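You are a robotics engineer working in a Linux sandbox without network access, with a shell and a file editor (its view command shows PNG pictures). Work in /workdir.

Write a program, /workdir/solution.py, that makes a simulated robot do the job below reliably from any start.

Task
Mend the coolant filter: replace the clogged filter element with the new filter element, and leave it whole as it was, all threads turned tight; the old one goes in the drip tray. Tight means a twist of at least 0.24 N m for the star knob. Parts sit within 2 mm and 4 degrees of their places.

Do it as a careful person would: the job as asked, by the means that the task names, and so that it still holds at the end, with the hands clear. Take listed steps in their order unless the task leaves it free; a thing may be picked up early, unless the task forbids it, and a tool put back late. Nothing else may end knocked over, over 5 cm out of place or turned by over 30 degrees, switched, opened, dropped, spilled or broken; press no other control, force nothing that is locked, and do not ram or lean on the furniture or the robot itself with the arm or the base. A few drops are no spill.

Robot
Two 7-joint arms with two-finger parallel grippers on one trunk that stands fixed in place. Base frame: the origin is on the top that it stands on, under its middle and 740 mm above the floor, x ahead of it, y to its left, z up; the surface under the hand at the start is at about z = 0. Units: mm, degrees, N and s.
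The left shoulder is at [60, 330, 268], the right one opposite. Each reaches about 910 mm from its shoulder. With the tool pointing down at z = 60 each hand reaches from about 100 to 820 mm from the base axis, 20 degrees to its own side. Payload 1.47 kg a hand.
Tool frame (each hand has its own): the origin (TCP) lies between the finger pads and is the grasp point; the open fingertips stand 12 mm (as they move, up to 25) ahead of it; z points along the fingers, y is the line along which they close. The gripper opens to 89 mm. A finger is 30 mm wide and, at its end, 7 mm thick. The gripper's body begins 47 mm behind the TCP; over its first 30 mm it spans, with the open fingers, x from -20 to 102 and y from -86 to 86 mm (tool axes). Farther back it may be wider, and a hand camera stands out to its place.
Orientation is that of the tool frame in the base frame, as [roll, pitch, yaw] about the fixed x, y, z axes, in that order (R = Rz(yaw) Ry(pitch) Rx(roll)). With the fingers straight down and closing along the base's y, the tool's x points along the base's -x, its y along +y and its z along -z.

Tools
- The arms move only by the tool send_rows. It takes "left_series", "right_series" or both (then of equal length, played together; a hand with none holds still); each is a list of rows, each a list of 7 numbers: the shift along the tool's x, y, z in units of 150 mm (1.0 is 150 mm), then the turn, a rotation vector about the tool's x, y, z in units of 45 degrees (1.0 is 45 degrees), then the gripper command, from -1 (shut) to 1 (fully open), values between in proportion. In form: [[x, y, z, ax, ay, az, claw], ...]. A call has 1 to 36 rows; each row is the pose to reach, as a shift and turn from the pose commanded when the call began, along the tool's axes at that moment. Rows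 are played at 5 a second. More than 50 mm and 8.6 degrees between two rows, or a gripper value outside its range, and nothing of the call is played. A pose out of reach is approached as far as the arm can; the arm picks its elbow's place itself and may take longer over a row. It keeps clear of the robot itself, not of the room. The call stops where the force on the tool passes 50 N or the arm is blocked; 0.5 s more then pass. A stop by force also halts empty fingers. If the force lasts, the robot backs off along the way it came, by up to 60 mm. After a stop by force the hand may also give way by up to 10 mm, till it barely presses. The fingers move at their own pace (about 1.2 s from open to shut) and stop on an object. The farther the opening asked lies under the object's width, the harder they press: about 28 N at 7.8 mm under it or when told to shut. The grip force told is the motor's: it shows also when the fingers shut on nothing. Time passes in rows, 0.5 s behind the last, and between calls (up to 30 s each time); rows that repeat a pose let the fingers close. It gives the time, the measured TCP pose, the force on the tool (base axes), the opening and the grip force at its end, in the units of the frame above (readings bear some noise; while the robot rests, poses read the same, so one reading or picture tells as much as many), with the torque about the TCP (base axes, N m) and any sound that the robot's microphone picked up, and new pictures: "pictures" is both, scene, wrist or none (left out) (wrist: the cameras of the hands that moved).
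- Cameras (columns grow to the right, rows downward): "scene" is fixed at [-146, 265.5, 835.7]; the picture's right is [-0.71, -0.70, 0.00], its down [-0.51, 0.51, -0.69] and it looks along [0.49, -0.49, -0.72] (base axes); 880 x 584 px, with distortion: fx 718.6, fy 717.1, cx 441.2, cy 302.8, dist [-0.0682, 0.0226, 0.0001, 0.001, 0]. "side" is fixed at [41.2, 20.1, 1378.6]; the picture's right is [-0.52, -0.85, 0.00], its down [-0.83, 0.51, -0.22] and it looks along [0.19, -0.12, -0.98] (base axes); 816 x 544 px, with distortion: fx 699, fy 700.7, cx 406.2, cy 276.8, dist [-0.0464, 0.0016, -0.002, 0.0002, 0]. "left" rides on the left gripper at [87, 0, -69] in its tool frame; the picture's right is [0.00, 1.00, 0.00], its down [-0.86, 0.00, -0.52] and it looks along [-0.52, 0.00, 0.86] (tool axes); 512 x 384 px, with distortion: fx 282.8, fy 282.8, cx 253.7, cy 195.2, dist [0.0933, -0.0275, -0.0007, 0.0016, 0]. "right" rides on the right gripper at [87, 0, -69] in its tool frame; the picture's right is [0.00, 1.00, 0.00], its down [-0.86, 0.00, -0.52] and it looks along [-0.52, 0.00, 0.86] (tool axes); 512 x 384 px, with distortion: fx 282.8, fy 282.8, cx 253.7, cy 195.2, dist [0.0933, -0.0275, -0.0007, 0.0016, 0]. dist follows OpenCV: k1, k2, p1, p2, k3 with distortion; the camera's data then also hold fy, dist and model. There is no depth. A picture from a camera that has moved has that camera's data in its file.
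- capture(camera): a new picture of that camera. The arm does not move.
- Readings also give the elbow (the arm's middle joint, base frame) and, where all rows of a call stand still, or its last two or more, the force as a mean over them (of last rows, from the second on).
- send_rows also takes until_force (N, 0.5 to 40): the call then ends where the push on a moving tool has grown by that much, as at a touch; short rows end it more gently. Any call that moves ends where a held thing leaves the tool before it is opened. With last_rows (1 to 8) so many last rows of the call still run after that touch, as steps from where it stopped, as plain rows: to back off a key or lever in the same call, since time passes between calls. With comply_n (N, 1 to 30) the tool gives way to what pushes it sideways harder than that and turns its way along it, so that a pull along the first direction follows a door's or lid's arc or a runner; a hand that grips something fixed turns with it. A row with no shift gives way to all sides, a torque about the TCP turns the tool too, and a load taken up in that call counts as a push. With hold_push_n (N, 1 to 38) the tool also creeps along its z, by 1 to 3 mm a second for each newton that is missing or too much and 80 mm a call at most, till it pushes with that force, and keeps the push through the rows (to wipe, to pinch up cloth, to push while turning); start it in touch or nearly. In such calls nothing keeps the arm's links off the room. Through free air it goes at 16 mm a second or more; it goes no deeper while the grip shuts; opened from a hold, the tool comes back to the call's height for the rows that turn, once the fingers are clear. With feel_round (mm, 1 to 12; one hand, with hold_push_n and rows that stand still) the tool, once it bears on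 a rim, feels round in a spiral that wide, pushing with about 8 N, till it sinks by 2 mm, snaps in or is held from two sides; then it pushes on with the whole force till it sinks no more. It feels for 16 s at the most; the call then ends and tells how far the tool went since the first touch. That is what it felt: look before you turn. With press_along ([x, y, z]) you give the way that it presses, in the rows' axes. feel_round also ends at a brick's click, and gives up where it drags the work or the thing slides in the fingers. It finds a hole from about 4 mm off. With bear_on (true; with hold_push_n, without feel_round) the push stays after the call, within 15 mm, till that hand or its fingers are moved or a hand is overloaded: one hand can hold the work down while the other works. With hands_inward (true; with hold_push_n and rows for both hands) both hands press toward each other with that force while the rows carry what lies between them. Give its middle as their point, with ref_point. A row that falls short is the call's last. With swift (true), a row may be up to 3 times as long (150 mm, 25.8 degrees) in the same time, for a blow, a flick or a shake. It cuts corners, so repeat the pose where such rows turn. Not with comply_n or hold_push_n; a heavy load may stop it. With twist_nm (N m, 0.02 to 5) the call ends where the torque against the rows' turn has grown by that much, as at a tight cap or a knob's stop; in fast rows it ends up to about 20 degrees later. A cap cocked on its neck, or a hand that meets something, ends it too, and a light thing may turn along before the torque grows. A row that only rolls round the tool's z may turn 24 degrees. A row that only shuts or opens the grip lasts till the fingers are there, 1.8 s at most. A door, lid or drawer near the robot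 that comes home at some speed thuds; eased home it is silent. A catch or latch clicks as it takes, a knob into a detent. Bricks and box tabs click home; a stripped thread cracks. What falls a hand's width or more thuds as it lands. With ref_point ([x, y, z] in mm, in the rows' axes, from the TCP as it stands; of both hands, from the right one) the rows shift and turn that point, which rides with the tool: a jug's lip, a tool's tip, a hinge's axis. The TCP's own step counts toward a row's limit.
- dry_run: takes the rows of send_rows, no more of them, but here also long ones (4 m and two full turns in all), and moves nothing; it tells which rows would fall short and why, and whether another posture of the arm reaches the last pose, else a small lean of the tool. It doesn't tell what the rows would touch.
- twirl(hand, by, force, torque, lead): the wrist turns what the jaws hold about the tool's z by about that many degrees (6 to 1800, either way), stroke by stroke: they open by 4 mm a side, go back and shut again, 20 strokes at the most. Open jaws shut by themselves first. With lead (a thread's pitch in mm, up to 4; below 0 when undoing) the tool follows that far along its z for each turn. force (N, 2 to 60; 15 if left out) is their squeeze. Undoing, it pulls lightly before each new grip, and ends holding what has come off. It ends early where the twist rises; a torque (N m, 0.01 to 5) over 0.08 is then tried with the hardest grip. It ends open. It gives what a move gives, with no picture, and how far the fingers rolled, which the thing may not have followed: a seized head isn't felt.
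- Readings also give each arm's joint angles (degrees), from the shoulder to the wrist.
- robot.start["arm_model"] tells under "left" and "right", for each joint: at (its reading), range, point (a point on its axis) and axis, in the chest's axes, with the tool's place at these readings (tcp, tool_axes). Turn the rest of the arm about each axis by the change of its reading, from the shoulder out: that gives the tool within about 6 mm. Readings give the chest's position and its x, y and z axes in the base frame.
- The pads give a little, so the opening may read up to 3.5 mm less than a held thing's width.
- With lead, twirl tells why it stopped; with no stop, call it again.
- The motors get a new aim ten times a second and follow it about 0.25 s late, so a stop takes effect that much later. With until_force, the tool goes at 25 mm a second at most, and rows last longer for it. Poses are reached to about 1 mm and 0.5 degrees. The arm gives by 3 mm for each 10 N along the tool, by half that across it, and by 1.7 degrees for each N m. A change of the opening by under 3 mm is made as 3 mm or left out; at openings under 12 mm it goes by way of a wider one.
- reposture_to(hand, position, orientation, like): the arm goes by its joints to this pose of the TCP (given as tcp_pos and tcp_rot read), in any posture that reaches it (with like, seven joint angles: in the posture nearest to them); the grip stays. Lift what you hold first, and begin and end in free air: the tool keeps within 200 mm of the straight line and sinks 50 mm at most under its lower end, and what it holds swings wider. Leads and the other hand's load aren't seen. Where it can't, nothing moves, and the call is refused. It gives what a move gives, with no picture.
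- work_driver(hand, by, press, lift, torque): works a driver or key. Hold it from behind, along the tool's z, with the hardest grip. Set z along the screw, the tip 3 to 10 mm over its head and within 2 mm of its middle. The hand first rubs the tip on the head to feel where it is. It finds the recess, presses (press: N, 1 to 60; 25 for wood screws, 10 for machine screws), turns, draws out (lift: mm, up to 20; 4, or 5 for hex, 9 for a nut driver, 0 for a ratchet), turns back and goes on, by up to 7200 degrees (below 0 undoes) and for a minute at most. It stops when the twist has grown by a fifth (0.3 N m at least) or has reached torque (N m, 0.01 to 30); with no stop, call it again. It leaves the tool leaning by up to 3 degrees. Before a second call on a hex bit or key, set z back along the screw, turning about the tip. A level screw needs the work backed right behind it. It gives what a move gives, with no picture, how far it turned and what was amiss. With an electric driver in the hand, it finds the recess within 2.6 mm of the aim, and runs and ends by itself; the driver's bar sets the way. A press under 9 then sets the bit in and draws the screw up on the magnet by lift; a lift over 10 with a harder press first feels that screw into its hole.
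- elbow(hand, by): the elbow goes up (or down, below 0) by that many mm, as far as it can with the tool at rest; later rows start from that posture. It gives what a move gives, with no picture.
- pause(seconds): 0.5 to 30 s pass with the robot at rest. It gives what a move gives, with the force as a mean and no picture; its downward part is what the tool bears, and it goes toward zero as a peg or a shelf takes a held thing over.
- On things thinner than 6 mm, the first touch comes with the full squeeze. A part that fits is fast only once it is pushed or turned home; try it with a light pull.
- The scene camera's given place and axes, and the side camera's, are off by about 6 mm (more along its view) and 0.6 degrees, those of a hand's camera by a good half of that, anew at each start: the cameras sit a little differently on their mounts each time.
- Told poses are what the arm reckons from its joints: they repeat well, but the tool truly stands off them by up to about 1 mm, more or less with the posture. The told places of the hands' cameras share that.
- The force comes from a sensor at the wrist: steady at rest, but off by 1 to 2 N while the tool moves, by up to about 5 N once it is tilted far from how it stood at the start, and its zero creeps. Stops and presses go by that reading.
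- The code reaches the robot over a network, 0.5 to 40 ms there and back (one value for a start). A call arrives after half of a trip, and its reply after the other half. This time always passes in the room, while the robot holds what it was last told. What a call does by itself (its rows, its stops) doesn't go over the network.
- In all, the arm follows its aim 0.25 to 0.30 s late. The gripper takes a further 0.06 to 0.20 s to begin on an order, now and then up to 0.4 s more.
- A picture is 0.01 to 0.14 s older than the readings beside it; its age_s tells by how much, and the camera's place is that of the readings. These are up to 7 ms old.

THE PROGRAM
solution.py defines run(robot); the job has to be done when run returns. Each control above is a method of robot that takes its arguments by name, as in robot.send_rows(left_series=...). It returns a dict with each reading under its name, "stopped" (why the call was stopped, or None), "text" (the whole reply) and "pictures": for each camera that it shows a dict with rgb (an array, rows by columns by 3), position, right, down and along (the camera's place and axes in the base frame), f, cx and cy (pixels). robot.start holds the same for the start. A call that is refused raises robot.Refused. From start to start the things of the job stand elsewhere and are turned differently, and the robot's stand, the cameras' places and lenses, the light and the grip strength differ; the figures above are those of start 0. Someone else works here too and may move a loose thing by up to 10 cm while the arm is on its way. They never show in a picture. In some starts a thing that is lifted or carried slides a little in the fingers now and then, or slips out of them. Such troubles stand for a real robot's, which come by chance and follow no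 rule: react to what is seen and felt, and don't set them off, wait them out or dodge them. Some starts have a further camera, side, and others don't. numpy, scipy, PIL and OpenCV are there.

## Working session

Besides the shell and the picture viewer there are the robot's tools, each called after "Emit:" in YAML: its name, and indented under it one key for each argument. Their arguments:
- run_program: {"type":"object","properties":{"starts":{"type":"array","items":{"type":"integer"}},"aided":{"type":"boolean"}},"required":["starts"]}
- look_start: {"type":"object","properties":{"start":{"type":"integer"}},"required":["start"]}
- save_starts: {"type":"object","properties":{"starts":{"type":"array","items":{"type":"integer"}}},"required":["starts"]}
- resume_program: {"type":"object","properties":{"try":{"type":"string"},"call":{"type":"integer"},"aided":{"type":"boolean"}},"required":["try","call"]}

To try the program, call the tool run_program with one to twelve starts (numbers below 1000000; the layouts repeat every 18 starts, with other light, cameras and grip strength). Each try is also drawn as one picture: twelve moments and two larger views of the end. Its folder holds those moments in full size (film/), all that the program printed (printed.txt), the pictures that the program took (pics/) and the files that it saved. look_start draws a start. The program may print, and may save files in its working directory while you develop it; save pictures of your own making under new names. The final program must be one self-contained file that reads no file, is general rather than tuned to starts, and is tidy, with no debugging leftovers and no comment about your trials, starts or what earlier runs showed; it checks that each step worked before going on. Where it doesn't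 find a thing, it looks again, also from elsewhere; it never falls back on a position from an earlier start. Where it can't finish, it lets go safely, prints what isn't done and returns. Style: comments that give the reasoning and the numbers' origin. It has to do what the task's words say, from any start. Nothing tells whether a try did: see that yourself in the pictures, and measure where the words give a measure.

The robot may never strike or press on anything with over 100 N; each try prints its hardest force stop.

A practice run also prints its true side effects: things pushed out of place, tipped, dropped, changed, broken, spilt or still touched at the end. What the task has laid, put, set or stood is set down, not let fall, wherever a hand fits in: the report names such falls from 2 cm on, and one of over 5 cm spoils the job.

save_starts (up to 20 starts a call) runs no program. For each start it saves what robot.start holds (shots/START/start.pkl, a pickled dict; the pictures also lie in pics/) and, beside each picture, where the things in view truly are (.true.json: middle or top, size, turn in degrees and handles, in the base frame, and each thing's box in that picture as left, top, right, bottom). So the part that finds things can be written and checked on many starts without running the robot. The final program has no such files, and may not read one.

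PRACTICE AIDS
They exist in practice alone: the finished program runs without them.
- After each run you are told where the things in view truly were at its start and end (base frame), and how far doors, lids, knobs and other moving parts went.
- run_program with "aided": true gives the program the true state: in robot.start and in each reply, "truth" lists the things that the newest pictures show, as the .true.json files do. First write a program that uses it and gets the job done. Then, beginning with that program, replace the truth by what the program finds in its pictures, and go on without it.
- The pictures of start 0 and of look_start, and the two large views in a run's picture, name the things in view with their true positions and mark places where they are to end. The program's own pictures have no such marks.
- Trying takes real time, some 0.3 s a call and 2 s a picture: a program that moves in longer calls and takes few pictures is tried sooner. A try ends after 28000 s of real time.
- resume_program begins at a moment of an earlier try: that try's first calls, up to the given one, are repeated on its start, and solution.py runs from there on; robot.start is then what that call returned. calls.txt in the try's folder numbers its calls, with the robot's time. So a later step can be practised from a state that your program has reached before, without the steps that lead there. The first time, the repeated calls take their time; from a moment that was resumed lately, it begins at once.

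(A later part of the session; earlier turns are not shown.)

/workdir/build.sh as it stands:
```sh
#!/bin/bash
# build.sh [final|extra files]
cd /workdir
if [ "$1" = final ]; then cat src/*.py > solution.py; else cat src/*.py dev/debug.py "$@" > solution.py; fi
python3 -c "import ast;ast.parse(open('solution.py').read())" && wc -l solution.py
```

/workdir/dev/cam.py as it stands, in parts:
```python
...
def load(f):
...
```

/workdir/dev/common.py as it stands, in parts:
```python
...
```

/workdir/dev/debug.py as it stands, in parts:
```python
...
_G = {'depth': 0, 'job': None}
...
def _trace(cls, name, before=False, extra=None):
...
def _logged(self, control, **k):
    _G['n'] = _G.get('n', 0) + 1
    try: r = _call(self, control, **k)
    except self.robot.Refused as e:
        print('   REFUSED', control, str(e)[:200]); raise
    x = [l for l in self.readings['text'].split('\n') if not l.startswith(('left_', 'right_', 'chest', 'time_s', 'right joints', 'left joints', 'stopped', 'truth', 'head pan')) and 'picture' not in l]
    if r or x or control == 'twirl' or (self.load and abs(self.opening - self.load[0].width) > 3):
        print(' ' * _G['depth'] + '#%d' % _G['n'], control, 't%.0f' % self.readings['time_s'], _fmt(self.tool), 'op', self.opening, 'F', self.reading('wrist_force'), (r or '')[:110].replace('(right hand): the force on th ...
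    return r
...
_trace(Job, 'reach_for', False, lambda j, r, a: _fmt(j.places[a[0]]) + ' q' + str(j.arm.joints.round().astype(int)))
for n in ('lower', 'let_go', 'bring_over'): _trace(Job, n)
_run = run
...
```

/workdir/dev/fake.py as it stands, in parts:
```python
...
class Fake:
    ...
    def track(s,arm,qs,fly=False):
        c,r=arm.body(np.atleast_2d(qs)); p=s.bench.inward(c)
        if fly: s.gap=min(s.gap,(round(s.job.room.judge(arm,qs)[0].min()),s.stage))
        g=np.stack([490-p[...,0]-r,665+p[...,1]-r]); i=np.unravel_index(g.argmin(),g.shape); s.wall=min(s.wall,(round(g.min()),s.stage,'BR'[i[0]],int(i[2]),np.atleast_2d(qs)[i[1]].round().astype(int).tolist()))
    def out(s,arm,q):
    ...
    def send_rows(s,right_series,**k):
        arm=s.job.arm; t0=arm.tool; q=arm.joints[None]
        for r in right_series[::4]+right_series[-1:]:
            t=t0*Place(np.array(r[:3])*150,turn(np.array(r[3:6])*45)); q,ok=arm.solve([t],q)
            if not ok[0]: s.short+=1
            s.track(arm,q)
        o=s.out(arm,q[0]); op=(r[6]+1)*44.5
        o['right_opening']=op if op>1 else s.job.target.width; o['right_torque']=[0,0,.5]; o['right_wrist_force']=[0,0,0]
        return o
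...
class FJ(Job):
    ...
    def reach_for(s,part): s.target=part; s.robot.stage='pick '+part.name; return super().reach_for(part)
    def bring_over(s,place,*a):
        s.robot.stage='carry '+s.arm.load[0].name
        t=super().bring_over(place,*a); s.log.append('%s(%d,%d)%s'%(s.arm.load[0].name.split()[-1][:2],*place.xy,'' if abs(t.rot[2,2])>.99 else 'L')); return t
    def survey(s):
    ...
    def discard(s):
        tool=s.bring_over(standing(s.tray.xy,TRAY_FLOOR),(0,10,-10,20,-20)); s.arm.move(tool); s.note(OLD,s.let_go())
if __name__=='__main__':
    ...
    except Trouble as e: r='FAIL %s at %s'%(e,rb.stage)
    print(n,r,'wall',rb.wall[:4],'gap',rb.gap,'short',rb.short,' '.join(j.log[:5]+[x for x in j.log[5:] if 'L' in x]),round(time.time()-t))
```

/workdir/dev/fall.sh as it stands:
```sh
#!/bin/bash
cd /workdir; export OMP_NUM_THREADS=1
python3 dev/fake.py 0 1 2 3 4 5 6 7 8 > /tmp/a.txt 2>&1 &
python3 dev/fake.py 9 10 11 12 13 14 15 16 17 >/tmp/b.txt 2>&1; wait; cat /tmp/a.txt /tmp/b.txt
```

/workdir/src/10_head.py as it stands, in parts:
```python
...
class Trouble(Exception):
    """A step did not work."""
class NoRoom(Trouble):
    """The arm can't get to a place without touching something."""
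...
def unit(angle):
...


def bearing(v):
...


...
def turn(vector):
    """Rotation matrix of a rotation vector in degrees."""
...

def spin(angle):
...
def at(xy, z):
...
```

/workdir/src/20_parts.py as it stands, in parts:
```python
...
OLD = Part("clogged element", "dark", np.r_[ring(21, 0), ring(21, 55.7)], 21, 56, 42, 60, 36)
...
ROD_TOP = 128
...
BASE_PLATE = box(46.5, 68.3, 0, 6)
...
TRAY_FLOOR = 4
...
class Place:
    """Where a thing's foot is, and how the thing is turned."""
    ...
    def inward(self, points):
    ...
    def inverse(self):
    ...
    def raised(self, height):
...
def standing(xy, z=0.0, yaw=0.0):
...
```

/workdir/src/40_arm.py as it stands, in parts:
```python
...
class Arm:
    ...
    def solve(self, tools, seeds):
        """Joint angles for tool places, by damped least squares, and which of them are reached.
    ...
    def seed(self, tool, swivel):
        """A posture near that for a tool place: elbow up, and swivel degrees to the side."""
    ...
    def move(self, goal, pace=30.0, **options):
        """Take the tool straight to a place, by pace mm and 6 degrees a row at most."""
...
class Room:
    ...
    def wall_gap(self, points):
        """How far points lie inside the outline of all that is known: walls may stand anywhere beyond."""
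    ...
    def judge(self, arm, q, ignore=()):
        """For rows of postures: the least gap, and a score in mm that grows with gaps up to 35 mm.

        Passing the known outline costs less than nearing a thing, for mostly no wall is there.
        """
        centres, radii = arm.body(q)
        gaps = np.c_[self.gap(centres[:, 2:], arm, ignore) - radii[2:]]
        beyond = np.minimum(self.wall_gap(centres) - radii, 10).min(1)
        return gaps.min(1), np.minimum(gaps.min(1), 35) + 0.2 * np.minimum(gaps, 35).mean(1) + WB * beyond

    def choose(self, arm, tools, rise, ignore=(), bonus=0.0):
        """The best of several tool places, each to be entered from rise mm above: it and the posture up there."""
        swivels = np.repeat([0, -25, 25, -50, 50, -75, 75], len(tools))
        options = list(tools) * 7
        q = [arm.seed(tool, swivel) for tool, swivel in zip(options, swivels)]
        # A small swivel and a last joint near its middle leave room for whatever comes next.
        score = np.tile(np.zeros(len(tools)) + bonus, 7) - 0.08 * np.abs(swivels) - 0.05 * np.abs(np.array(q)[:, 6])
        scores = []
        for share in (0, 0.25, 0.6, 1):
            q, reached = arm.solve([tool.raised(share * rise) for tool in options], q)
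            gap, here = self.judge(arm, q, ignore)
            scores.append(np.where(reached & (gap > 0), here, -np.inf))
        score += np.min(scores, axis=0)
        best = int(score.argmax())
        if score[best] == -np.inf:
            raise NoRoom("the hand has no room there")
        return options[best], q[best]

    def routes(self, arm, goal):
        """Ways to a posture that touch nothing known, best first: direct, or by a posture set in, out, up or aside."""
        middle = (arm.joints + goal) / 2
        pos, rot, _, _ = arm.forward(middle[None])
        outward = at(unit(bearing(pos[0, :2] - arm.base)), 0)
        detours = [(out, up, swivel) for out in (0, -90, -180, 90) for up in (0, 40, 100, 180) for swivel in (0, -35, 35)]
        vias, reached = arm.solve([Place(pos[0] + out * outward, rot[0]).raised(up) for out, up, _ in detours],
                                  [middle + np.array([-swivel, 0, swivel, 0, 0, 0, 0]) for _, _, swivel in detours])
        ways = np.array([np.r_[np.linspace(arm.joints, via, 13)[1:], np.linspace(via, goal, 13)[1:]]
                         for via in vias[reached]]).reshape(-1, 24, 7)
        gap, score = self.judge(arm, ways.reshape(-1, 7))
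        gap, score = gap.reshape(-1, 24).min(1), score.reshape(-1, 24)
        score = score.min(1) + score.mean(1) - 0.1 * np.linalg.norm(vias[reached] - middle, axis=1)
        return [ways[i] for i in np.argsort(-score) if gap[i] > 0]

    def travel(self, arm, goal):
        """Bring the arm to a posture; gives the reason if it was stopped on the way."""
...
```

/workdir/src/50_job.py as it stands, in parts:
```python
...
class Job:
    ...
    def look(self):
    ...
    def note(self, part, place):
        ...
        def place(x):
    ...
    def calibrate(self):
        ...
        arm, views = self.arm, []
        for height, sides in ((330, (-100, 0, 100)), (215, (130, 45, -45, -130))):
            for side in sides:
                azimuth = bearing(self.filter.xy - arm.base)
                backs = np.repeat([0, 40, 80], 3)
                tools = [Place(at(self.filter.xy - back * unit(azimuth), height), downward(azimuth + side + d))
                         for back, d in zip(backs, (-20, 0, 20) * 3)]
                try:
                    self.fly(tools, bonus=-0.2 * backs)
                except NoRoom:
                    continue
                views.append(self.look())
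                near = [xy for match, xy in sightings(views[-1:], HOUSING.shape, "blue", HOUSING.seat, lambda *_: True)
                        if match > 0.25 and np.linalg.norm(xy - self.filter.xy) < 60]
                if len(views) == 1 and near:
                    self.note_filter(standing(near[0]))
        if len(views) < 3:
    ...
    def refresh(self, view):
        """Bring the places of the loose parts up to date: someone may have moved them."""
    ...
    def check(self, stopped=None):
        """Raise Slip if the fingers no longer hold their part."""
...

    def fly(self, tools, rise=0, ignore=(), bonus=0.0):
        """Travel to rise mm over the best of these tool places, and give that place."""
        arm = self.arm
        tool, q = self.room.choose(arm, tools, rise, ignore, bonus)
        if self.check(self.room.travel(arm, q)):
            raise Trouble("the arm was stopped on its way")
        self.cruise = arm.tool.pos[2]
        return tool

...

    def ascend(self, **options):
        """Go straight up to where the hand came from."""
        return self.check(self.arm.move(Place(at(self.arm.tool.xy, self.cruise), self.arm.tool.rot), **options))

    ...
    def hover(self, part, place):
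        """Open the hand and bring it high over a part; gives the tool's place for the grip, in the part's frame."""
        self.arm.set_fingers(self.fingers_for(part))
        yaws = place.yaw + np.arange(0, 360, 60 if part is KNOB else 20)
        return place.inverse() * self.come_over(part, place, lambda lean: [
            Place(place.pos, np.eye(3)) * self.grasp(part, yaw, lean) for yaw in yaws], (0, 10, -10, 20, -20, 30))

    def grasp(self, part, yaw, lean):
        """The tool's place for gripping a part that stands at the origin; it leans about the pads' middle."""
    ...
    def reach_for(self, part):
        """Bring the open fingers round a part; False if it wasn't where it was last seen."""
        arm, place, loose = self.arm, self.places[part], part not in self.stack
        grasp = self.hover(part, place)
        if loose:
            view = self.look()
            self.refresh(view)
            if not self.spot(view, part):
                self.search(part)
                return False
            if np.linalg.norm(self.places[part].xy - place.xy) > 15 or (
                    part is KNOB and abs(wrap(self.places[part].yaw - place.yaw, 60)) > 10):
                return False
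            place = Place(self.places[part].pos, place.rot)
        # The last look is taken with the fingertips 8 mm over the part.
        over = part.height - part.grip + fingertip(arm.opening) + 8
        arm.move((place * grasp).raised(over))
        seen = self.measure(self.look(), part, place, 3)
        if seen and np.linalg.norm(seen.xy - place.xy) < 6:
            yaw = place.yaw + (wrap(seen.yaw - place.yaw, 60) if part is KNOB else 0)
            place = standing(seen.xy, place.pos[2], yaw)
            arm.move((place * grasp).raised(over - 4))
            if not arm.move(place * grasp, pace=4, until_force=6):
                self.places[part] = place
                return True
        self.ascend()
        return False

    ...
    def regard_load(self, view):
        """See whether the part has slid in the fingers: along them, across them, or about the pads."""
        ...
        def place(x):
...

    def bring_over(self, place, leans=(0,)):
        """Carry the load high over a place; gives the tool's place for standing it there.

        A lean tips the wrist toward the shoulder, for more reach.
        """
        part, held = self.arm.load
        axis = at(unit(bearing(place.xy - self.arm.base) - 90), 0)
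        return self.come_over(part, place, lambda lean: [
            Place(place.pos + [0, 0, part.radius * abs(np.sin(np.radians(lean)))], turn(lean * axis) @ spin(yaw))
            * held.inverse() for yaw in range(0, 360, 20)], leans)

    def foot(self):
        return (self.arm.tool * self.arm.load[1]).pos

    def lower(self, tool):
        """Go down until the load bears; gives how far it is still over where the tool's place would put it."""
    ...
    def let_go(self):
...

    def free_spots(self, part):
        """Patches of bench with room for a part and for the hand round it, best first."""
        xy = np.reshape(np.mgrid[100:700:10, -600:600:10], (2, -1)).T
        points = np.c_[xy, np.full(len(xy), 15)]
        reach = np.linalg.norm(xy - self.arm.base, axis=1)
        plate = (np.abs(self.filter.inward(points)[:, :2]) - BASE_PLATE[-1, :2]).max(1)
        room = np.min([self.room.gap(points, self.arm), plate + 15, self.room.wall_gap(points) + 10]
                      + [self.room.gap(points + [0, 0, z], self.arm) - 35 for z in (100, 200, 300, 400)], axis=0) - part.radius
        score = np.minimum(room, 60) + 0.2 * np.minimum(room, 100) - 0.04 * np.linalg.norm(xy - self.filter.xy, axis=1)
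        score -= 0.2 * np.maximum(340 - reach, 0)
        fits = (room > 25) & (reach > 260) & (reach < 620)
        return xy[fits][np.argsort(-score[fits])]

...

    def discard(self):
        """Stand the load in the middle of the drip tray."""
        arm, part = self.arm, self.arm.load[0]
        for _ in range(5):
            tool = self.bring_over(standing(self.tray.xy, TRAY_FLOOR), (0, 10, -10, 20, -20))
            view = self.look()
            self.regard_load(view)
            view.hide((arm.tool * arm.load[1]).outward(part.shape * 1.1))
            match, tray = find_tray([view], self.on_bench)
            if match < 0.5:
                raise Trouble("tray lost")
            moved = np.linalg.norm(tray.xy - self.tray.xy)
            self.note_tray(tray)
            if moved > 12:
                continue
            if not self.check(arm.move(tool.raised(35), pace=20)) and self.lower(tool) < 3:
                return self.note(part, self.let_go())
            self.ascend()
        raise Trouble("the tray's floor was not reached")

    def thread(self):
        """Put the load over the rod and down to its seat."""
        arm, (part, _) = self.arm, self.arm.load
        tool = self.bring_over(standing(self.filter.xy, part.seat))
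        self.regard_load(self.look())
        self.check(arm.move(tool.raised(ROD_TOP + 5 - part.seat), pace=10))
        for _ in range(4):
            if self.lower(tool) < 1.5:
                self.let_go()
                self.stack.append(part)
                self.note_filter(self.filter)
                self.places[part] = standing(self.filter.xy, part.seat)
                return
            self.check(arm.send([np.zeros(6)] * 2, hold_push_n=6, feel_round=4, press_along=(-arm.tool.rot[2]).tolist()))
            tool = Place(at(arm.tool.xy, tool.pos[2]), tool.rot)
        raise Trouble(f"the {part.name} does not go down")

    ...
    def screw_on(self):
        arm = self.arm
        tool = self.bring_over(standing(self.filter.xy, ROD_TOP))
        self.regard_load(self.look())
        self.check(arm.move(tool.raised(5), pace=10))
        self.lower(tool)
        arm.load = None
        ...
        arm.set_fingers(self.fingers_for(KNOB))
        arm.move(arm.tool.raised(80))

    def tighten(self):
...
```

```bash
cd /workdir; python3 - <<'E'
def rep(a,b,n=1):
    global s
    assert s.count(a)>=1,a
    s=s.replace(a,b)
p='src/40_arm.py'; s=open(p).read()
a=s.index("    def choose("); b=s.index("    def routes(")
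s=s[:a]+'''    def choose(self, arm, tools, costs, rises, ignore=()):
        """The best of several tool places, each to be entered from above: it and the posture up there.

        rises lists the heights from which it may be entered, each with a cost of its own.
        """
        swivels = np.repeat([0, -25, 25, -50, 50, -75, 75], len(tools))
        options = list(tools) * 7
        q = np.array([arm.seed(tool, swivel) for tool, swivel in zip(options, swivels)])
        # A small swivel and a last joint near its middle leave room for whatever comes next.
        costs = np.tile(np.zeros(len(tools)) + costs, 7) + 0.08 * np.abs(swivels) + 0.05 * np.abs(q[:, 6])
        score, best = np.full(len(q), np.inf), (-np.inf, None, None)
        for rise, cost in rises:
            q, reached = arm.solve([tool.raised(rise) for tool in options], q)
            gap, here = self.judge(arm, q, ignore)
            score = np.minimum(score, np.where(reached & (gap > 0), here, -np.inf))
            i = int((score - costs).argmax())
            if score[i] - costs[i] - cost > best[0]:
                best = (score[i] - costs[i] - cost, options[i], q[i])
        if best[1] is None:
            raise NoRoom("the hand has no room")
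        return best[1:]

'''+s[b:]
open(p,'w').write(s)
p='src/50_job.py'; s=open(p).read()
a=s.index("    def fly("); b=s.index("    def ascend(")
s=s[:a]+'''    def fly(self, tools, costs=0.0, rises=((0, 0),), ignore=()):
        """Travel to the best of these tool places, or over it, and give that place."""
        arm = self.arm
        tool, q = self.room.choose(arm, tools, costs, rises, ignore)
        if self.check(self.room.travel(arm, q)):
            raise Trouble("the arm was stopped on its way")
        self.cruise = arm.tool.pos[2]
        return tool

    def come_over(self, part, place, tools, costs):
        """Fly high over a part's place on the rod or the bench; gives the best of the tool places for it."""
        # From this height a carried part passes 25 mm over the filter.  Off the rod, less will do at a pinch.
        rise = max(ROD_TOP, self.room.posts["filter"][2]) + 25 - place.pos[2]
        on_rod = np.linalg.norm(place.xy - self.filter.xy) < 10
        rises = [(0, np.inf), (0.25 * rise, np.inf), (0.6 * rise, np.inf if on_rod else 15), (rise, 0)]
        return self.fly(tools, costs, rises, (part, "filter", "rod") if on_rod else (part, "tray"))

'''+s[b:]
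rep("self.fly(tools, bonus=-0.2 * backs)","self.fly(tools, 0.2 * backs)")
rep('''        return place.inverse() * self.come_over(part, place, lambda lean: [
            Place(place.pos, np.eye(3)) * self.grasp(part, yaw, lean) for yaw in yaws], (0, 10, -10, 20, -20, 30))
''','''        leans = (0, 10, -10, 20, -20)
        tools = [Place(place.pos, np.eye(3)) * self.grasp(part, yaw, lean) for lean in leans for yaw in yaws]
        return place.inverse() * self.come_over(part, place, tools, 2.5 * np.abs(np.repeat(leans, len(yaws))))
''')
rep('''        return self.come_over(part, place, lambda lean: [
            Place(place.pos + [0, 0, part.radius * abs(np.sin(np.radians(lean)))], turn(lean * axis) @ spin(yaw))
            * held.inverse() for yaw in range(0, 360, 20)], leans)
''','''        yaws = range(0, 360, 20)
        tools = [Place(place.pos + [0, 0, part.radius * abs(np.sin(np.radians(lean)))], turn(lean * axis) @ spin(yaw))
                 * held.inverse() for lean in leans for yaw in yaws]
        return self.come_over(part, place, tools, 2.5 * np.abs(np.repeat(leans, len(yaws))))
''')
open(p,'w').write(s)
p='dev/fake.py'; s=open(p).read()
rep("s.stage))\n        g=","s.stage,qs[0].round().tolist(),qs[-1].round().tolist()))\n        g=")
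rep("'gap',rb.gap,","'gap',rb.gap if rb.gap[0]<12 else '',")
rep("if not ok[0]: s.short+=1","if not ok[0]: s.short+=1; print('short',s.stage,q.round())")
open(p,'w').write(s)
E
dev/fall.sh
```

```text
0 ok wall (121, 'carry clogged element', 'B', 22) gap  short 0 kn(240,170) co(320,-80) ho(140,140) pl(300,80) el(481,-351) 9
1 ok wall (43, 'pick star knob', 'R', 2) gap  short 0 kn(280,-40) co(190,0) ho(360,-110) pl(330,50) el(457,-250) 8
2 ok wall (30, 'pick star knob', 'R', 2) gap  short 0 kn(280,-40) co(190,0) ho(380,-80) pl(340,220) el(446,-247) 8
3 ok wall (48, 'carry clogged element', 'B', 22) gap  short 0 kn(260,-50) co(360,210) ho(380,-210) pl(350,-10) el(612,-201) 8
4 ok wall (19, 'carry pressure plate', 'R', 5) gap  short 0 kn(240,-30) co(320,230) ho(350,-70) pl(190,50) el(444,-237) 9
5 ok wall (60, 'pick star knob', 'R', 5) gap  short 0 kn(310,-100) co(330,40) ho(210,270) pl(330,220) el(449,-217) 9
6 ok wall (171, 'idle', 'B', 25) gap (0, 'carry filter housing', [86.0, -17.0, -22.0, 104.0, 17.0, 83.0, -25.0], [90.0, 30.0, -25.0, 78.0, 13.0, 74.0, -35.0]) short 0 kn(190,130) co(300,40) ho(250,250) pl(320,-110) el(379,-391) el(180,-60)L 8
7 ok wall (70, 'carry filter housing', 'R', 0) gap  short 0 kn(330,-30) co(180,20) ho(310,-180) pl(210,270) el(469,-108) 7
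8 ok wall (119, 'carry pressure plate', 'B', 25) gap  short 0 kn(270,-60) co(390,-80) ho(220,70) pl(300,230) el(524,-274) 8
9 ok wall (118, 'pick star knob', 'R', 19) gap  short 0 kn(220,160) co(320,-110) ho(320,90) pl(250,260) el(459,-401) el(180,-10)L 9
10 ok wall (164, 'pick new element', 'B', 25) gap  short 0 kn(430,-400) co(280,-70) ho(400,-70) pl(260,60) el(770,-332) 8
short carry star knob [[ -2. -73.  50. 152.  38.  89. -41.]]
11 ok wall (177, 'carry clogged element', 'B', 25) gap (7, 'pick pressure plate', [72.0, 32.0, 0.0, 71.0, -1.0, 87.0, -8.0], [42.0, -1.0, 25.0, 97.0, 15.0, 84.0, -17.0]) short 1 kn(230,70) co(330,-20) ho(250,220)L pl(340,-130) el(377,-464)L el(180,-110)L 8
12 ok wall (16, 'pick star knob', 'R', 2) gap  short 0 kn(240,220) co(120,120) ho(380,-290) pl(330,-60) el(549,-333) 8
13 ok wall (70, 'carry clogged element', 'R', 0) gap  short 0 kn(250,240) co(310,150) ho(320,-30) pl(330,-170) el(170,-114)L 8
14 ok wall (5, 'carry clogged element', 'R', 5) gap  short 0 kn(290,-50) co(180,30) ho(170,100) pl(330,-130) el(270,-286) el(80,190)L 8
15 ok wall (54, 'pick star knob', 'R', 2) gap  short 0 kn(220,160) co(320,-80) ho(310,80) pl(250,260) el(472,-241) 8
16 ok wall (113, 'pick star knob', 'R', 19) gap  short 0 kn(250,220) co(300,130) ho(310,-170) pl(310,-20) el(396,-367) 8
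17 ok wall (120, 'idle', 'B', 1) gap  short 0 kn(410,-370) co(530,-430) ho(380,-480) pl(420,-270) el(735,-401) 8
```

```bash
cd /workdir; python3 - <<'E'
def rep(a,b,n=1):
    global s
    assert s.count(a)>=1,a
    s=s.replace(a,b)
p='src/40_arm.py'; s=open(p).read()
s=s[s.index("\n")+1:]
rep("WB * beyond","1.5 * beyond")
open(p,'w').write(s)
p='src/50_job.py'; s=open(p).read()
a=s.index("    def bring_over("); b=s.index("    def foot(")
s=s[:a]+'''    def bring_over(self, places, costs=0.0, step=20):
        """Carry the load high over the best of these places; gives the tool's place for standing it there."""
        part, held = self.arm.load
        yaws = range(0, 360, step)
        tools = [place * standing((0, 0), 0, yaw) * held.inverse() for place in places for yaw in yaws]
        return self.come_over(part, places[0], tools, np.repeat(np.zeros(len(places)) + costs, len(yaws)))

'''+s[b:]
a=s.index("    def free_spots("); b=s.index("    def discard(")
s=s[:a]+'''    def free_spots(self, part, spoilt):
        """Up to 16 patches of bench, 40 mm apart, with room for a part and the hand round it; and their costs."""
        xy = np.reshape(np.mgrid[100:700:10, -600:600:10], (2, -1)).T
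        points = np.c_[xy, np.full(len(xy), 15)]
        reach = np.linalg.norm(xy - self.arm.base, axis=1)
        plate = (np.abs(self.filter.inward(points)[:, :2]) - BASE_PLATE[-1, :2]).max(1)
        room = np.min([self.room.gap(points, self.arm), plate + 15, self.room.wall_gap(points) + 10], axis=0) - part.radius
        for z in range(100, 601, 100):
            room = np.minimum(room, self.room.gap(points + [0, 0, z], self.arm) - (50 if z == 100 else 70))
        costs = 0.04 * np.linalg.norm(xy - self.filter.xy, axis=1) + 0.2 * np.maximum(340 - reach, 0)
        costs -= np.minimum(room, 60) + 0.2 * np.minimum(room, 100)
        best = []
        for i in np.argsort(costs):
            if room[i] > 25 and 260 < reach[i] < 620 and len(best) < 16:
                if all(np.linalg.norm(xy[i] - other) >= 40 for other in [*xy[best], *spoilt]):
                    best.append(i)
        if not best:
            raise NoRoom(f"no room for the {part.name}")
        return [standing(xy[i]) for i in best], costs[best]

    def park(self):
        """Stand the load on a free patch of the bench."""
        arm, part, spoilt = self.arm, self.arm.load[0], []
        for _ in range(5):
            tool = self.bring_over(*self.free_spots(part, spoilt), step=45)
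            xy = (tool * arm.load[1]).xy
            spoilt.append(xy)
            view = self.look()
            self.regard_load(view)
            self.refresh(view)
            if self.room.gap(at(xy, 15), arm) < part.radius + 20:
                continue
            if not self.check(arm.move(tool.raised(15), pace=20)) and self.lower(tool) < 3:
                place = self.let_go()
                return self.note(part, standing(place.xy, 0, place.yaw))
            self.ascend()
        raise Trouble(f"the {part.name} could not be set down")

    def over_tray(self):
        """Carry the load over the tray.  Far off or close by, the arm may need to lean it; let go, it rocks upright."""
        leans = np.array([0, 10, -10, 20, -20])
        axis = at(unit(bearing(self.tray.xy - self.arm.base) + 90), 0)
        return self.bring_over([Place(at(self.tray.xy, TRAY_FLOOR + OLD.radius * abs(np.sin(np.radians(lean)))),
                                      turn(lean * axis)) for lean in leans], 3 * np.abs(leans))

'''+s[b:]
rep("self.bring_over(standing(self.tray.xy, TRAY_FLOOR), (0, 10, -10, 20, -20))","self.over_tray()")
rep("self.bring_over(standing(self.filter.xy, part.seat))","self.bring_over([standing(self.filter.xy, part.seat)])")
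rep("self.bring_over(standing(self.filter.xy, ROD_TOP))","self.bring_over([standing(self.filter.xy, ROD_TOP)])")
rep("        arm.move(arm.tool.raised(80))\n","        self.ascend()\n")
open(p,'w').write(s)
p='dev/fake.py'; s=open(p).read()
rep("def bring_over(s,place,*a):","def bring_over(s,place,*a,**k):")
rep("super().bring_over(place,*a);","super().bring_over(place,*a,**k); place=t*s.arm.load[1];")
rep("s.bring_over(standing(s.tray.xy,TRAY_FLOOR),(0,10,-10,20,-20))","s.over_tray()")
open(p,'w').write(s)
p='dev/debug.py'; s=open(p).read()
rep("for n in ('lower', 'let_go', 'bring_over'): _trace(Job, n)","for n in ('lower', 'let_go'): _trace(Job, n)")
rep("    if r or x or control","""    for t in self.readings.get('truth', []) if k.get('pictures') else []:
        if 'centre' in t and 'leaf' not in t['name']:
            old = _G.setdefault('seen', {}).get(t['name'])
            held = self.load and np.linalg.norm(self.tool.pos - t['centre']) < 60
            _G['seen'][t['name']] = None if held else np.array(t['centre'])
            if not held and (old is None or np.linalg.norm(old - t['centre']) > 3): print('      SEEN' if old is None else '      MOVED', t['name'], t['centre'], 'tilt', t.get('tilt'), old)
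    if r or x or control""")
rep("(r or '')[:110].replace('(right hand): the force on the tool changed by as much as was asked; the commanded pose now lies on', 'TOUCH')[:100]","(r or '').replace('(right hand): the force on the tool changed by as much as was asked', 'TOUCH').split('; the commanded')[0][:150]")
open(p,'w').write(s)
E
dev/fall.sh; ./build.sh
```

```text
0 ok wall (121, 'carry clogged element', 'B', 22) gap  short 0 kn(320,-80) co(350,-170) ho(320,-270) pl(270,60) el(481,-351) 9
1 ok wall (43, 'pick star knob', 'R', 2) gap  short 0 kn(300,-30) co(360,-110) ho(190,-20) pl(330,60) el(457,-250) 10
2 ok wall (30, 'pick star knob', 'R', 2) gap  short 0 kn(300,-40) co(200,-10) ho(390,-90) pl(220,-100) el(446,-247) 11
3 ok wall (48, 'carry clogged element', 'B', 22) gap  short 0 kn(250,-40) co(380,-210) ho(330,-120) pl(400,180) el(612,-201) 12
4 ok wall (15, 'carry pressure plate', 'R', 5) gap  short 0 kn(300,-50) co(220,30) ho(320,230) pl(400,-80) el(444,-237) 12
5 ok wall (60, 'carry pressure plate', 'R', 5) gap  short 0 kn(310,-90) co(330,40) ho(280,-190) pl(200,-90) el(449,-217) 11
6 ok wall (171, 'idle', 'B', 25) gap  short 0 kn(320,-110) co(320,-20) ho(170,80) pl(340,-210) el(379,-391) el(180,-60)L 11
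7 ok wall (65, 'carry filter housing', 'R', 5) gap  short 0 kn(320,-30) co(310,-150) ho(230,20) pl(310,-240) el(469,-108) 10
8 ok wall (170, 'idle', 'B', 1) gap  short 0 kn(310,-30) co(410,-90) ho(260,70) pl(260,-120) el(524,-274) 12
9 ok wall (118, 'pick star knob', 'R', 19) gap  short 0 kn(320,-110) co(340,0) ho(160,130) pl(380,-230) el(459,-401) el(180,-9)L 9
10 ok wall (164, 'pick new element', 'B', 25) gap  short 0 kn(430,-400) co(370,-50) ho(460,-130) pl(570,-400) el(770,-332) 11
11 ok wall (177, 'carry clogged element', 'B', 25) gap  short 0 kn(340,-70) co(180,60) ho(330,-180)L pl(230,10) el(377,-464)L el(180,-110)L 10
12 ok wall (16, 'pick star knob', 'R', 2) gap  short 0 kn(390,-270) co(330,-60) ho(380,-390) pl(330,-190) el(549,-333) 12
13 ok wall (58, 'carry clogged element', 'R', 5) gap  short 0 kn(320,-20) co(330,-120) ho(320,-220) pl(350,40) el(170,-114) 11
14 ok wall (-11, 'pick new element', 'R', 5) gap  short 0 kn(290,-70) co(170,70) ho(210,-10) pl(180,140) el(270,-286) 11
15 ok wall (54, 'pick star knob', 'R', 2) gap  short 0 kn(320,-60) co(320,40) ho(160,130) pl(330,-160) el(472,-241) 12
16 ok wall (113, 'pick star knob', 'R', 19) gap  short 0 kn(310,-20) co(330,-110) ho(310,-210) pl(300,60) el(396,-367) 11
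17 ok wall (120, 'idle', 'B', 1) gap  short 0 kn(410,-360) co(530,-430) ho(370,-470) pl(530,-340) el(735,-401) 12
1133 solution.py
```

Emit:
run_program:
  starts: [6,7,8,9,10,11,12,13,14,15,16,17]
  aided: true

```text
start 6: the program ran to its end; ended at 434 s after 172 calls; force stops 0; side effects: none; picture: runs/014_start6/film.png
truly, at the start (base frame, mm): new filter element middle [148.0, -184.0, 28.0], turned 83.0 degrees; filter housing middle [180.0, -60.0, 71.0], turned -90.0 degrees; sealing collar middle [180.0, -60.0, 116.0], turned -90.0 degrees; star knob middle [180.0, -60.0, 132.0], turned -90.0 degrees; tray top [379.0, -391.0, 4.0], turned -125.0 degrees; leaflet middle [499.0, -43.0, 133.0], turned -82.0 degrees; drip tray middle [379.0, -391.0, 15.0], turned -125.0 degrees
truly, at the end (base frame, mm): new filter element middle [148.0, -184.0, 28.0], turned 83.0 degrees; pressure plate middle [341.0, -209.0, 7.0], turned -90.0 degrees; filter housing middle [170.0, 81.0, 41.0], turned -90.0 degrees; sealing collar middle [320.0, -20.0, 5.0], turned -90.0 degrees; star knob middle [321.0, -111.0, 11.0], turned -105.0 degrees; clogged filter element middle [379.0, -392.0, 32.0], turned -30.0 degrees; tray top [379.0, -391.0, 4.0], turned -125.0 degrees; leaflet middle [499.0, -43.0, 133.0], turned -82.0 degrees
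 = ([ 1.4  0.1 -0.6 -1. ] 0.84) TRUEdiff [-0.2  0.3 -0. ] tilt 0
 lift HOUSING = None P(-0.1 0.2 78.1 y60 t0.1) op 57.6
> park call 71
      SEEN clogged filter element [180.0, -60.0, 64.0] tilt 0 None
 regard_load  = ([-0.2 -0.2  0.   0. ] 0.93) TRUEdiff [-0.5  0.2  0.1] tilt 0
  #76 send_rows t287 P(170.3 80.9 77.9 y60 t0.1) op 57.6 F [-0.5 -0.1 -0.2] stopped in row 13 TOUCH 
 lower P(170.0 80.1 78.1 y60 t0.1) = -0.20 
 let_go = P(170.3 80.9 -0.2 y0 t0.1) 
> pick PLATE call 78
      SEEN pressure plate [180.0, -60.0, 99.0] tilt 0 None
      SEEN filter housing [170.0, 81.0, 41.0] tilt 0 None
 reach_for PLATE = True P(179.5 -60.7 92.0 y0 t0.0) q[  8 -46  59 157  45  61 -29]
  regard_load  = ([ 0.3 -0.  -0.5  0.1] 0.68) TRUEdiff [ 0.5 -0.1 -0. ] tilt 0
 lift PLATE = None P(0.4 0.2 30.5 y60 t0.4) op 17.5
> park call 88
 regard_load  = ([-1.2 -0.6  1.1  3.7] 0.91) TRUEdiff [ 0.7 -0.8  0.6] tilt 0
  #93 send_rows t315 P(340.3 -209.9 30.5 y60 t0.4) op 17.5 F [-0.4 -0.2  0.2] stopped in row 13 TOUCH 
 lower P(339.5 -210.1 30.5 y60 t0.4) = 0.00 
 let_go = P(340.8 -209.8 0.0 y0 t0.0) 
> pick OLD call 95
      SEEN pressure plate [341.0, -209.0, 7.0] tilt 0 None
 reach_for OLD = True P(180.0 -60.0 36.0 y0 t0.0) q[  2 -48  68 158  53  60 -34]
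  regard_load  = ([-1.1  0.1  0.1  2.5] 0.73) TRUEdiff [ 0.9 -0.2 -0. ] tilt 0
 lift OLD = None P(-0.5 -0.1 59.5 y60 t0.3) op 42.0
> discard call 105
 regard_load  = ([ 0.2  1.2  0.4 -1.2] 0.91) TRUEdiff [1.1 0.3 0.3] tilt 0
  #110 send_rows t346 P(378.8 -391.5 63.7 y120 t0.2) op 42.0 F [-0.7  0.1  0.3] stopped in row 26 TOUCH 
 lower P(378.4 -391.3 63.5 y120 t0.3) = 0.20 
 let_go = P(379.2 -392.1 4.2 y60 t0.1) 
> pick NEW call 112
  > search NEW call 116
      SEEN clogged filter element [379.0, -392.0, 32.0] tilt 0 None
 reach_for NEW = False P(147.8 -181.9 0.0 y0 t0.0) q[ 36 -24   1 117   0  87 -33]
  > search NEW call 126
 reach_for NEW = False P(148.5 -181.7 0.0 y0 t0.0) q[ 36 -24   1 117   0  87 -34]
  > search NEW call 136
 reach_for NEW = False P(147.9 -181.8 0.0 y0 t0.0) q[ 35 -24   1 117   0  87 -33]
  > search NEW call 146
 reach_for NEW = False P(148.1 -181.8 0.0 y0 t0.0) q[ 36 -24   1 117   0  87 -34]
  > search NEW call 156
 reach_for NEW = False P(148.1 -182.1 0.0 y0 t0.0) q[ 36 -24   1 117   0  87 -34]
  > search NEW call 166
 reach_for NEW = False P(147.8 -181.8 0.0 y0 t0.0) q[ 36 -24   1 117   0  87 -33]
! pick Trouble the new element could not be gripped
Not done: the new element could not be gripped
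cpu 15

start 7: the program ran to its end; ended at 714 s after 227 calls; force stops 0; side effects: none; picture: runs/014_start7/film.png
truly, at the start (base frame, mm): new filter element middle [222.0, -70.0, 28.0], turned 30.0 degrees; filter housing middle [230.0, 140.0, 71.0], turned -90.0 degrees; sealing collar middle [230.0, 140.0, 116.0], turned -90.0 degrees; star knob middle [230.0, 140.0, 132.0], turned -90.0 degrees; tray top [469.0, -108.0, 4.0], turned -104.0 degrees; leaflet middle [445.0, 278.0, 133.0], turned -106.0 degrees; drip tray middle [469.0, -108.0, 15.0], turned -104.0 degrees
truly, at the end (base frame, mm): new filter element middle [230.0, 140.0, 64.0], turned 51.0 degrees; filter housing middle [230.0, 140.0, 71.0], turned 20.0 degrees; sealing collar middle [230.0, 140.0, 117.0], turned -113.0 degrees; star knob middle [230.0, 140.0, 132.0], turned 81.0 degrees; clogged filter element middle [460.0, -113.0, 32.0], turned -30.0 degrees; tray top [469.0, -108.0, 4.0], turned -104.0 degrees; leaflet middle [445.0, 278.0, 133.0], turned -106.0 degrees; drip tray middle [469.0, -108.0, 15.0], turned -104.0 degrees
w 4 TOUCH 
 lower P(229.6 139.5 107.6 y80 t0.3) = 18.90 
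 #173 send_rows t480 P(229.7 138.3 107.4 y80 t0.1) op 57.6 F [ 0.5 -0.4  0.3] stopped in row 2 (right hand): it sank and bears again, or is held from two sides ['the right tool went since the first touch: [-0.2, -1.2, -18.9]']
  #174 send_rows t481 P(229.7 138.3 107.4 y80 t0.1) op 57.6 F [ 0.5 -0.6  0.2] stopped in row 3 TOUCH 
 lower P(229.7 138.3 107.6 y80 t0.3) = -0.20 
 let_go = P(228.9 138.2 29.8 y20 t0.1) 
> pick COLLAR call 176
      SEEN filter housing [230.0, 140.0, 71.0] tilt 0 None
 reach_for COLLAR = True P(310.8 -161.8 0.0 y-0 t0.0) q[  3  -6  32 163   8  22 -12]
  regard_load  = ([-0.6 -0.   0.2  2. ] 0.83) TRUEdiff [ 2.8  1.  -0.5] tilt 0
 lift COLLAR = None P(-0.1 -0.7 27.4 y40 t0.0) op 22.1
> thread call 187
 regard_load  = ([-0.6 -0.2  1.4 -2.2] 0.80) TRUEdiff [ 2.6  0.8 -0.1] tilt 0
  #192 send_rows t511 P(229.4 139.5 155.4 y61 t0.1) op 22.1 F [ 0.6 -0.4  0.1] stopped in row 5 TOUCH 
  #193 send_rows t512 P(229.4 139.3 155.2 y61 t0.1) op 22.1 F [ 0.6 -0.6 -0.2] stopped in row 4 TOUCH 
 lower P(229.6 139.3 139.4 y60 t0.0) = 15.80 
 #194 send_rows t516 P(228.7 137.9 139.5 y61 t0.2) op 22.1 F [ 0.1 -0.1  0. ] stopped in row 2 (right hand): it sank and bears again, or is held from two sides ['the right tool went since the first touch: [-0.5, -1.4, -15.9]']
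  #195 send_rows t518 P(228.7 137.9 139.5 y61 t0.2) op 22.1 F [0.1 0.  0. ] stopped in row 3 TOUCH 
 lower P(228.7 137.9 139.4 y60 t0.0) = 0.10 
 let_go = P(228.1 138.2 112.1 y20 t0.2) 
> pick KNOB call 197
      SEEN sealing collar [230.0, 140.0, 117.0] tilt 0 None
 reach_for KNOB = True P(318.5 -30.8 0.0 y60 t0.0) q[ 46   9   3 145  -2  26  51]
  regard_load  = ([-0.6  0.   0.3  0.6] 0.50) TRUEdiff [ 2.2 -0.4  0. ] tilt 0
 lift KNOB = None P(-1.1 0.0 31.5 y-60 t0.4) op 34.3
> screw_on call 208
 regard_load  = ([-0.2 -1.7  0.8  0.1] 0.89) TRUEdiff [ 1.8 -0.2  0. ] tilt 0
  #213 send_rows t546 P(228.6 141.1 160.0 y80 t0.5) op 34.3 F [ 0.2 -0.6  0.4] stopped in row 7 TOUCH 
 lower P(229.0 140.4 159.5 y80 t0.4) = 0.50 
 #214 twirl t599 P(230.2 139.7 157.2 y79 t0.3) op 51.1 F [ 0.  -0.3 -0.3]  ['fingers rolled: 720.0', 'strokes: 6']
 #215 twirl t653 P(230.2 139.9 155.3 y79 t0.8) op 51.1 F [ 0.7  0.  -0.4]  ['fingers rolled: 720.0', 'strokes: 6']
 #216 twirl t704 P(230.1 139.6 153.5 y116 t1.6) op 51.1 F [ 0.   0.1 -0.4] the twist at the wrist rose to the torque asked for ['fingers rolled: 546.0', 'strokes: 6']
 > tighten call 216
cpu 16

start 8: the program ran to its end; ended at 561 s after 231 calls; force stops 0; side effects: none; picture: runs/014_start8/film.png
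truly, at the start (base frame, mm): new filter element middle [290.0, -309.0, 28.0], turned -116.0 degrees; filter housing middle [347.0, -233.0, 71.0], turned -45.0 degrees; sealing collar middle [347.0, -233.0, 116.0], turned -45.0 degrees; star knob middle [347.0, -233.0, 132.0], turned -45.0 degrees; tray top [524.0, -274.0, 4.0], turned -67.0 degrees; leaflet middle [576.0, 0.0, 133.0], turned -48.0 degrees; drip tray middle [524.0, -274.0, 15.0], turned -67.0 degrees
truly, at the end (base frame, mm): new filter element middle [347.0, -233.0, 64.0], turned 4.0 degrees; pressure plate middle [347.0, -234.0, 99.0], turned -19.0 degrees; filter housing middle [259.0, 70.0, 41.0], turned 0.0 degrees; sealing collar middle [399.0, -89.0, 5.0], turned -45.0 degrees; star knob middle [311.0, -28.0, 11.0], turned 136.0 degrees; clogged filter element middle [526.0, -269.0, 32.0], turned 15.0 degrees; tray top [524.0, -274.0, 4.0], turned -67.0 degrees; leaflet middle [576.0, 0.0, 133.0], turned -48.0 degrees; drip tray middle [524.0, -274.0, 15.0], turned -67.0 degrees
ws t395 P(347.3 -234.6 143.7 y20 t0.4) op 41.9 F [-0.4  0.  -1.3] stopped in row 5 TOUCH 
 lower P(347.2 -235.3 96.1 y20 t0.1) = 47.60 
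 #129 send_rows t404 P(343.2 -235.4 96.2 y20 t2.4) op 41.9 F [-0.9  0.2  0. ] stopped in row 2 (right hand): it sank and bears again, or is held from two sides ['the right tool went since the first touch: [-4.2, -1.0, -46.2]']
  #130 send_rows t405 P(343.5 -235.2 96.1 y20 t1.9) op 41.9 F [-0.7 -0.1  0.2] stopped in row 3 TOUCH 
 lower P(343.2 -235.4 96.1 y20 t0.1) = -0.00 
 let_go = P(345.7 -232.8 36.1 y121 t2.0) 
> pick PLATE call 132
      SEEN new filter element [347.0, -233.0, 64.0] tilt 0 None
 reach_for PLATE = True P(259.5 -120.1 0.0 y-0 t0.0) q[ 16  -9  34 166  14  22  -3]
  regard_load  = ([-1.5  0.4  0.9  3.5] 0.91) TRUEdiff [ 0.8 -0.4  0. ] tilt 0
 lift PLATE = None P(-0.6 0.3 30.8 y40 t0.4) op 17.9
> thread call 143
 regard_load  = ([ 0.5 -0.2  0.4 -3.2] 0.91) TRUEdiff [ 0.8 -0.7 -0.1] tilt 0
  #148 send_rows t432 P(347.4 -233.7 157.6 y20 t0.4) op 17.9 F [-1.  -0.1 -0.6] stopped in row 7 TOUCH 
  #149 send_rows t433 P(347.4 -233.8 157.5 y20 t0.5) op 17.9 F [-0.4 -0.2 -0.7] stopped in row 3 TOUCH 
 lower P(347.8 -233.5 122.8 y20 t0.4) = 34.70 
 #150 send_rows t438 P(346.2 -234.4 122.5 y20 t0.6) op 17.9 F [-0.6  0.3  0.1] stopped in row 2 (right hand): it sank and bears again, or is held from two sides ['the right tool went since the first touch: [-1.5, -0.8, -34.9]']
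  #151 send_rows t439 P(346.6 -234.3 122.5 y20 t0.6) op 17.9 F [-0.2  0.3 -0.3] stopped in row 3 TOUCH 
 lower P(346.2 -234.4 122.8 y20 t0.4) = -0.30 
 let_go = P(346.5 -234.6 91.7 y-20 t0.2) 
> pick HOUSING call 153
      SEEN pressure plate [347.0, -234.0, 99.0] tilt 0 None
  > search HOUSING call 157
 reach_for HOUSING = False P(262.1 69.7 0.0 y-0 t0.0) q[ 35 -24   1 117   0  87 106]
  > search HOUSING call 170
 reach_for HOUSING = False P(261.9 69.5 0.0 y0 t0.0) q[ 35 -24   1 117   0  87 106]
  > search HOUSING call 183
 reach_for HOUSING = False P(261.6 69.3 0.0 y-0 t0.0) q[ 35 -24   1 117   0  87 106]
  > search HOUSING call 196
 reach_for HOUSING = False P(261.7 69.8 0.0 y-0 t0.0) q[ 35 -24   1 117   0  87 106]
  > search HOUSING call 209
 reach_for HOUSING = False P(262.2 69.3 0.0 y-0 t0.0) q[ 35 -24   1 117   0  87 106]
  > search HOUSING call 222
 reach_for HOUSING = False P(261.7 69.3 0.0 y0 t0.0) q[ 35 -24   1 117   0  87 106]
! pick Trouble the filter housing could not be gripped
Not done: the filter housing could not be gripped
cpu 19

start 9: the program ran to its end; ended at 702 s after 229 calls; force stops 0; side effects: none; picture: runs/014_start9/film.png
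truly, at the start (base frame, mm): new filter element middle [100.0, -136.0, 28.0], turned 125.0 degrees; filter housing middle [180.0, -10.0, 71.0], turned -90.0 degrees; sealing collar middle [180.0, -10.0, 116.0], turned -90.0 degrees; star knob middle [180.0, -10.0, 132.0], turned -90.0 degrees; tray top [459.0, -401.0, 4.0], turned -66.0 degrees; leaflet middle [522.0, 75.0, 133.0], turned -87.0 degrees; drip tray middle [459.0, -401.0, 15.0], turned -66.0 degrees
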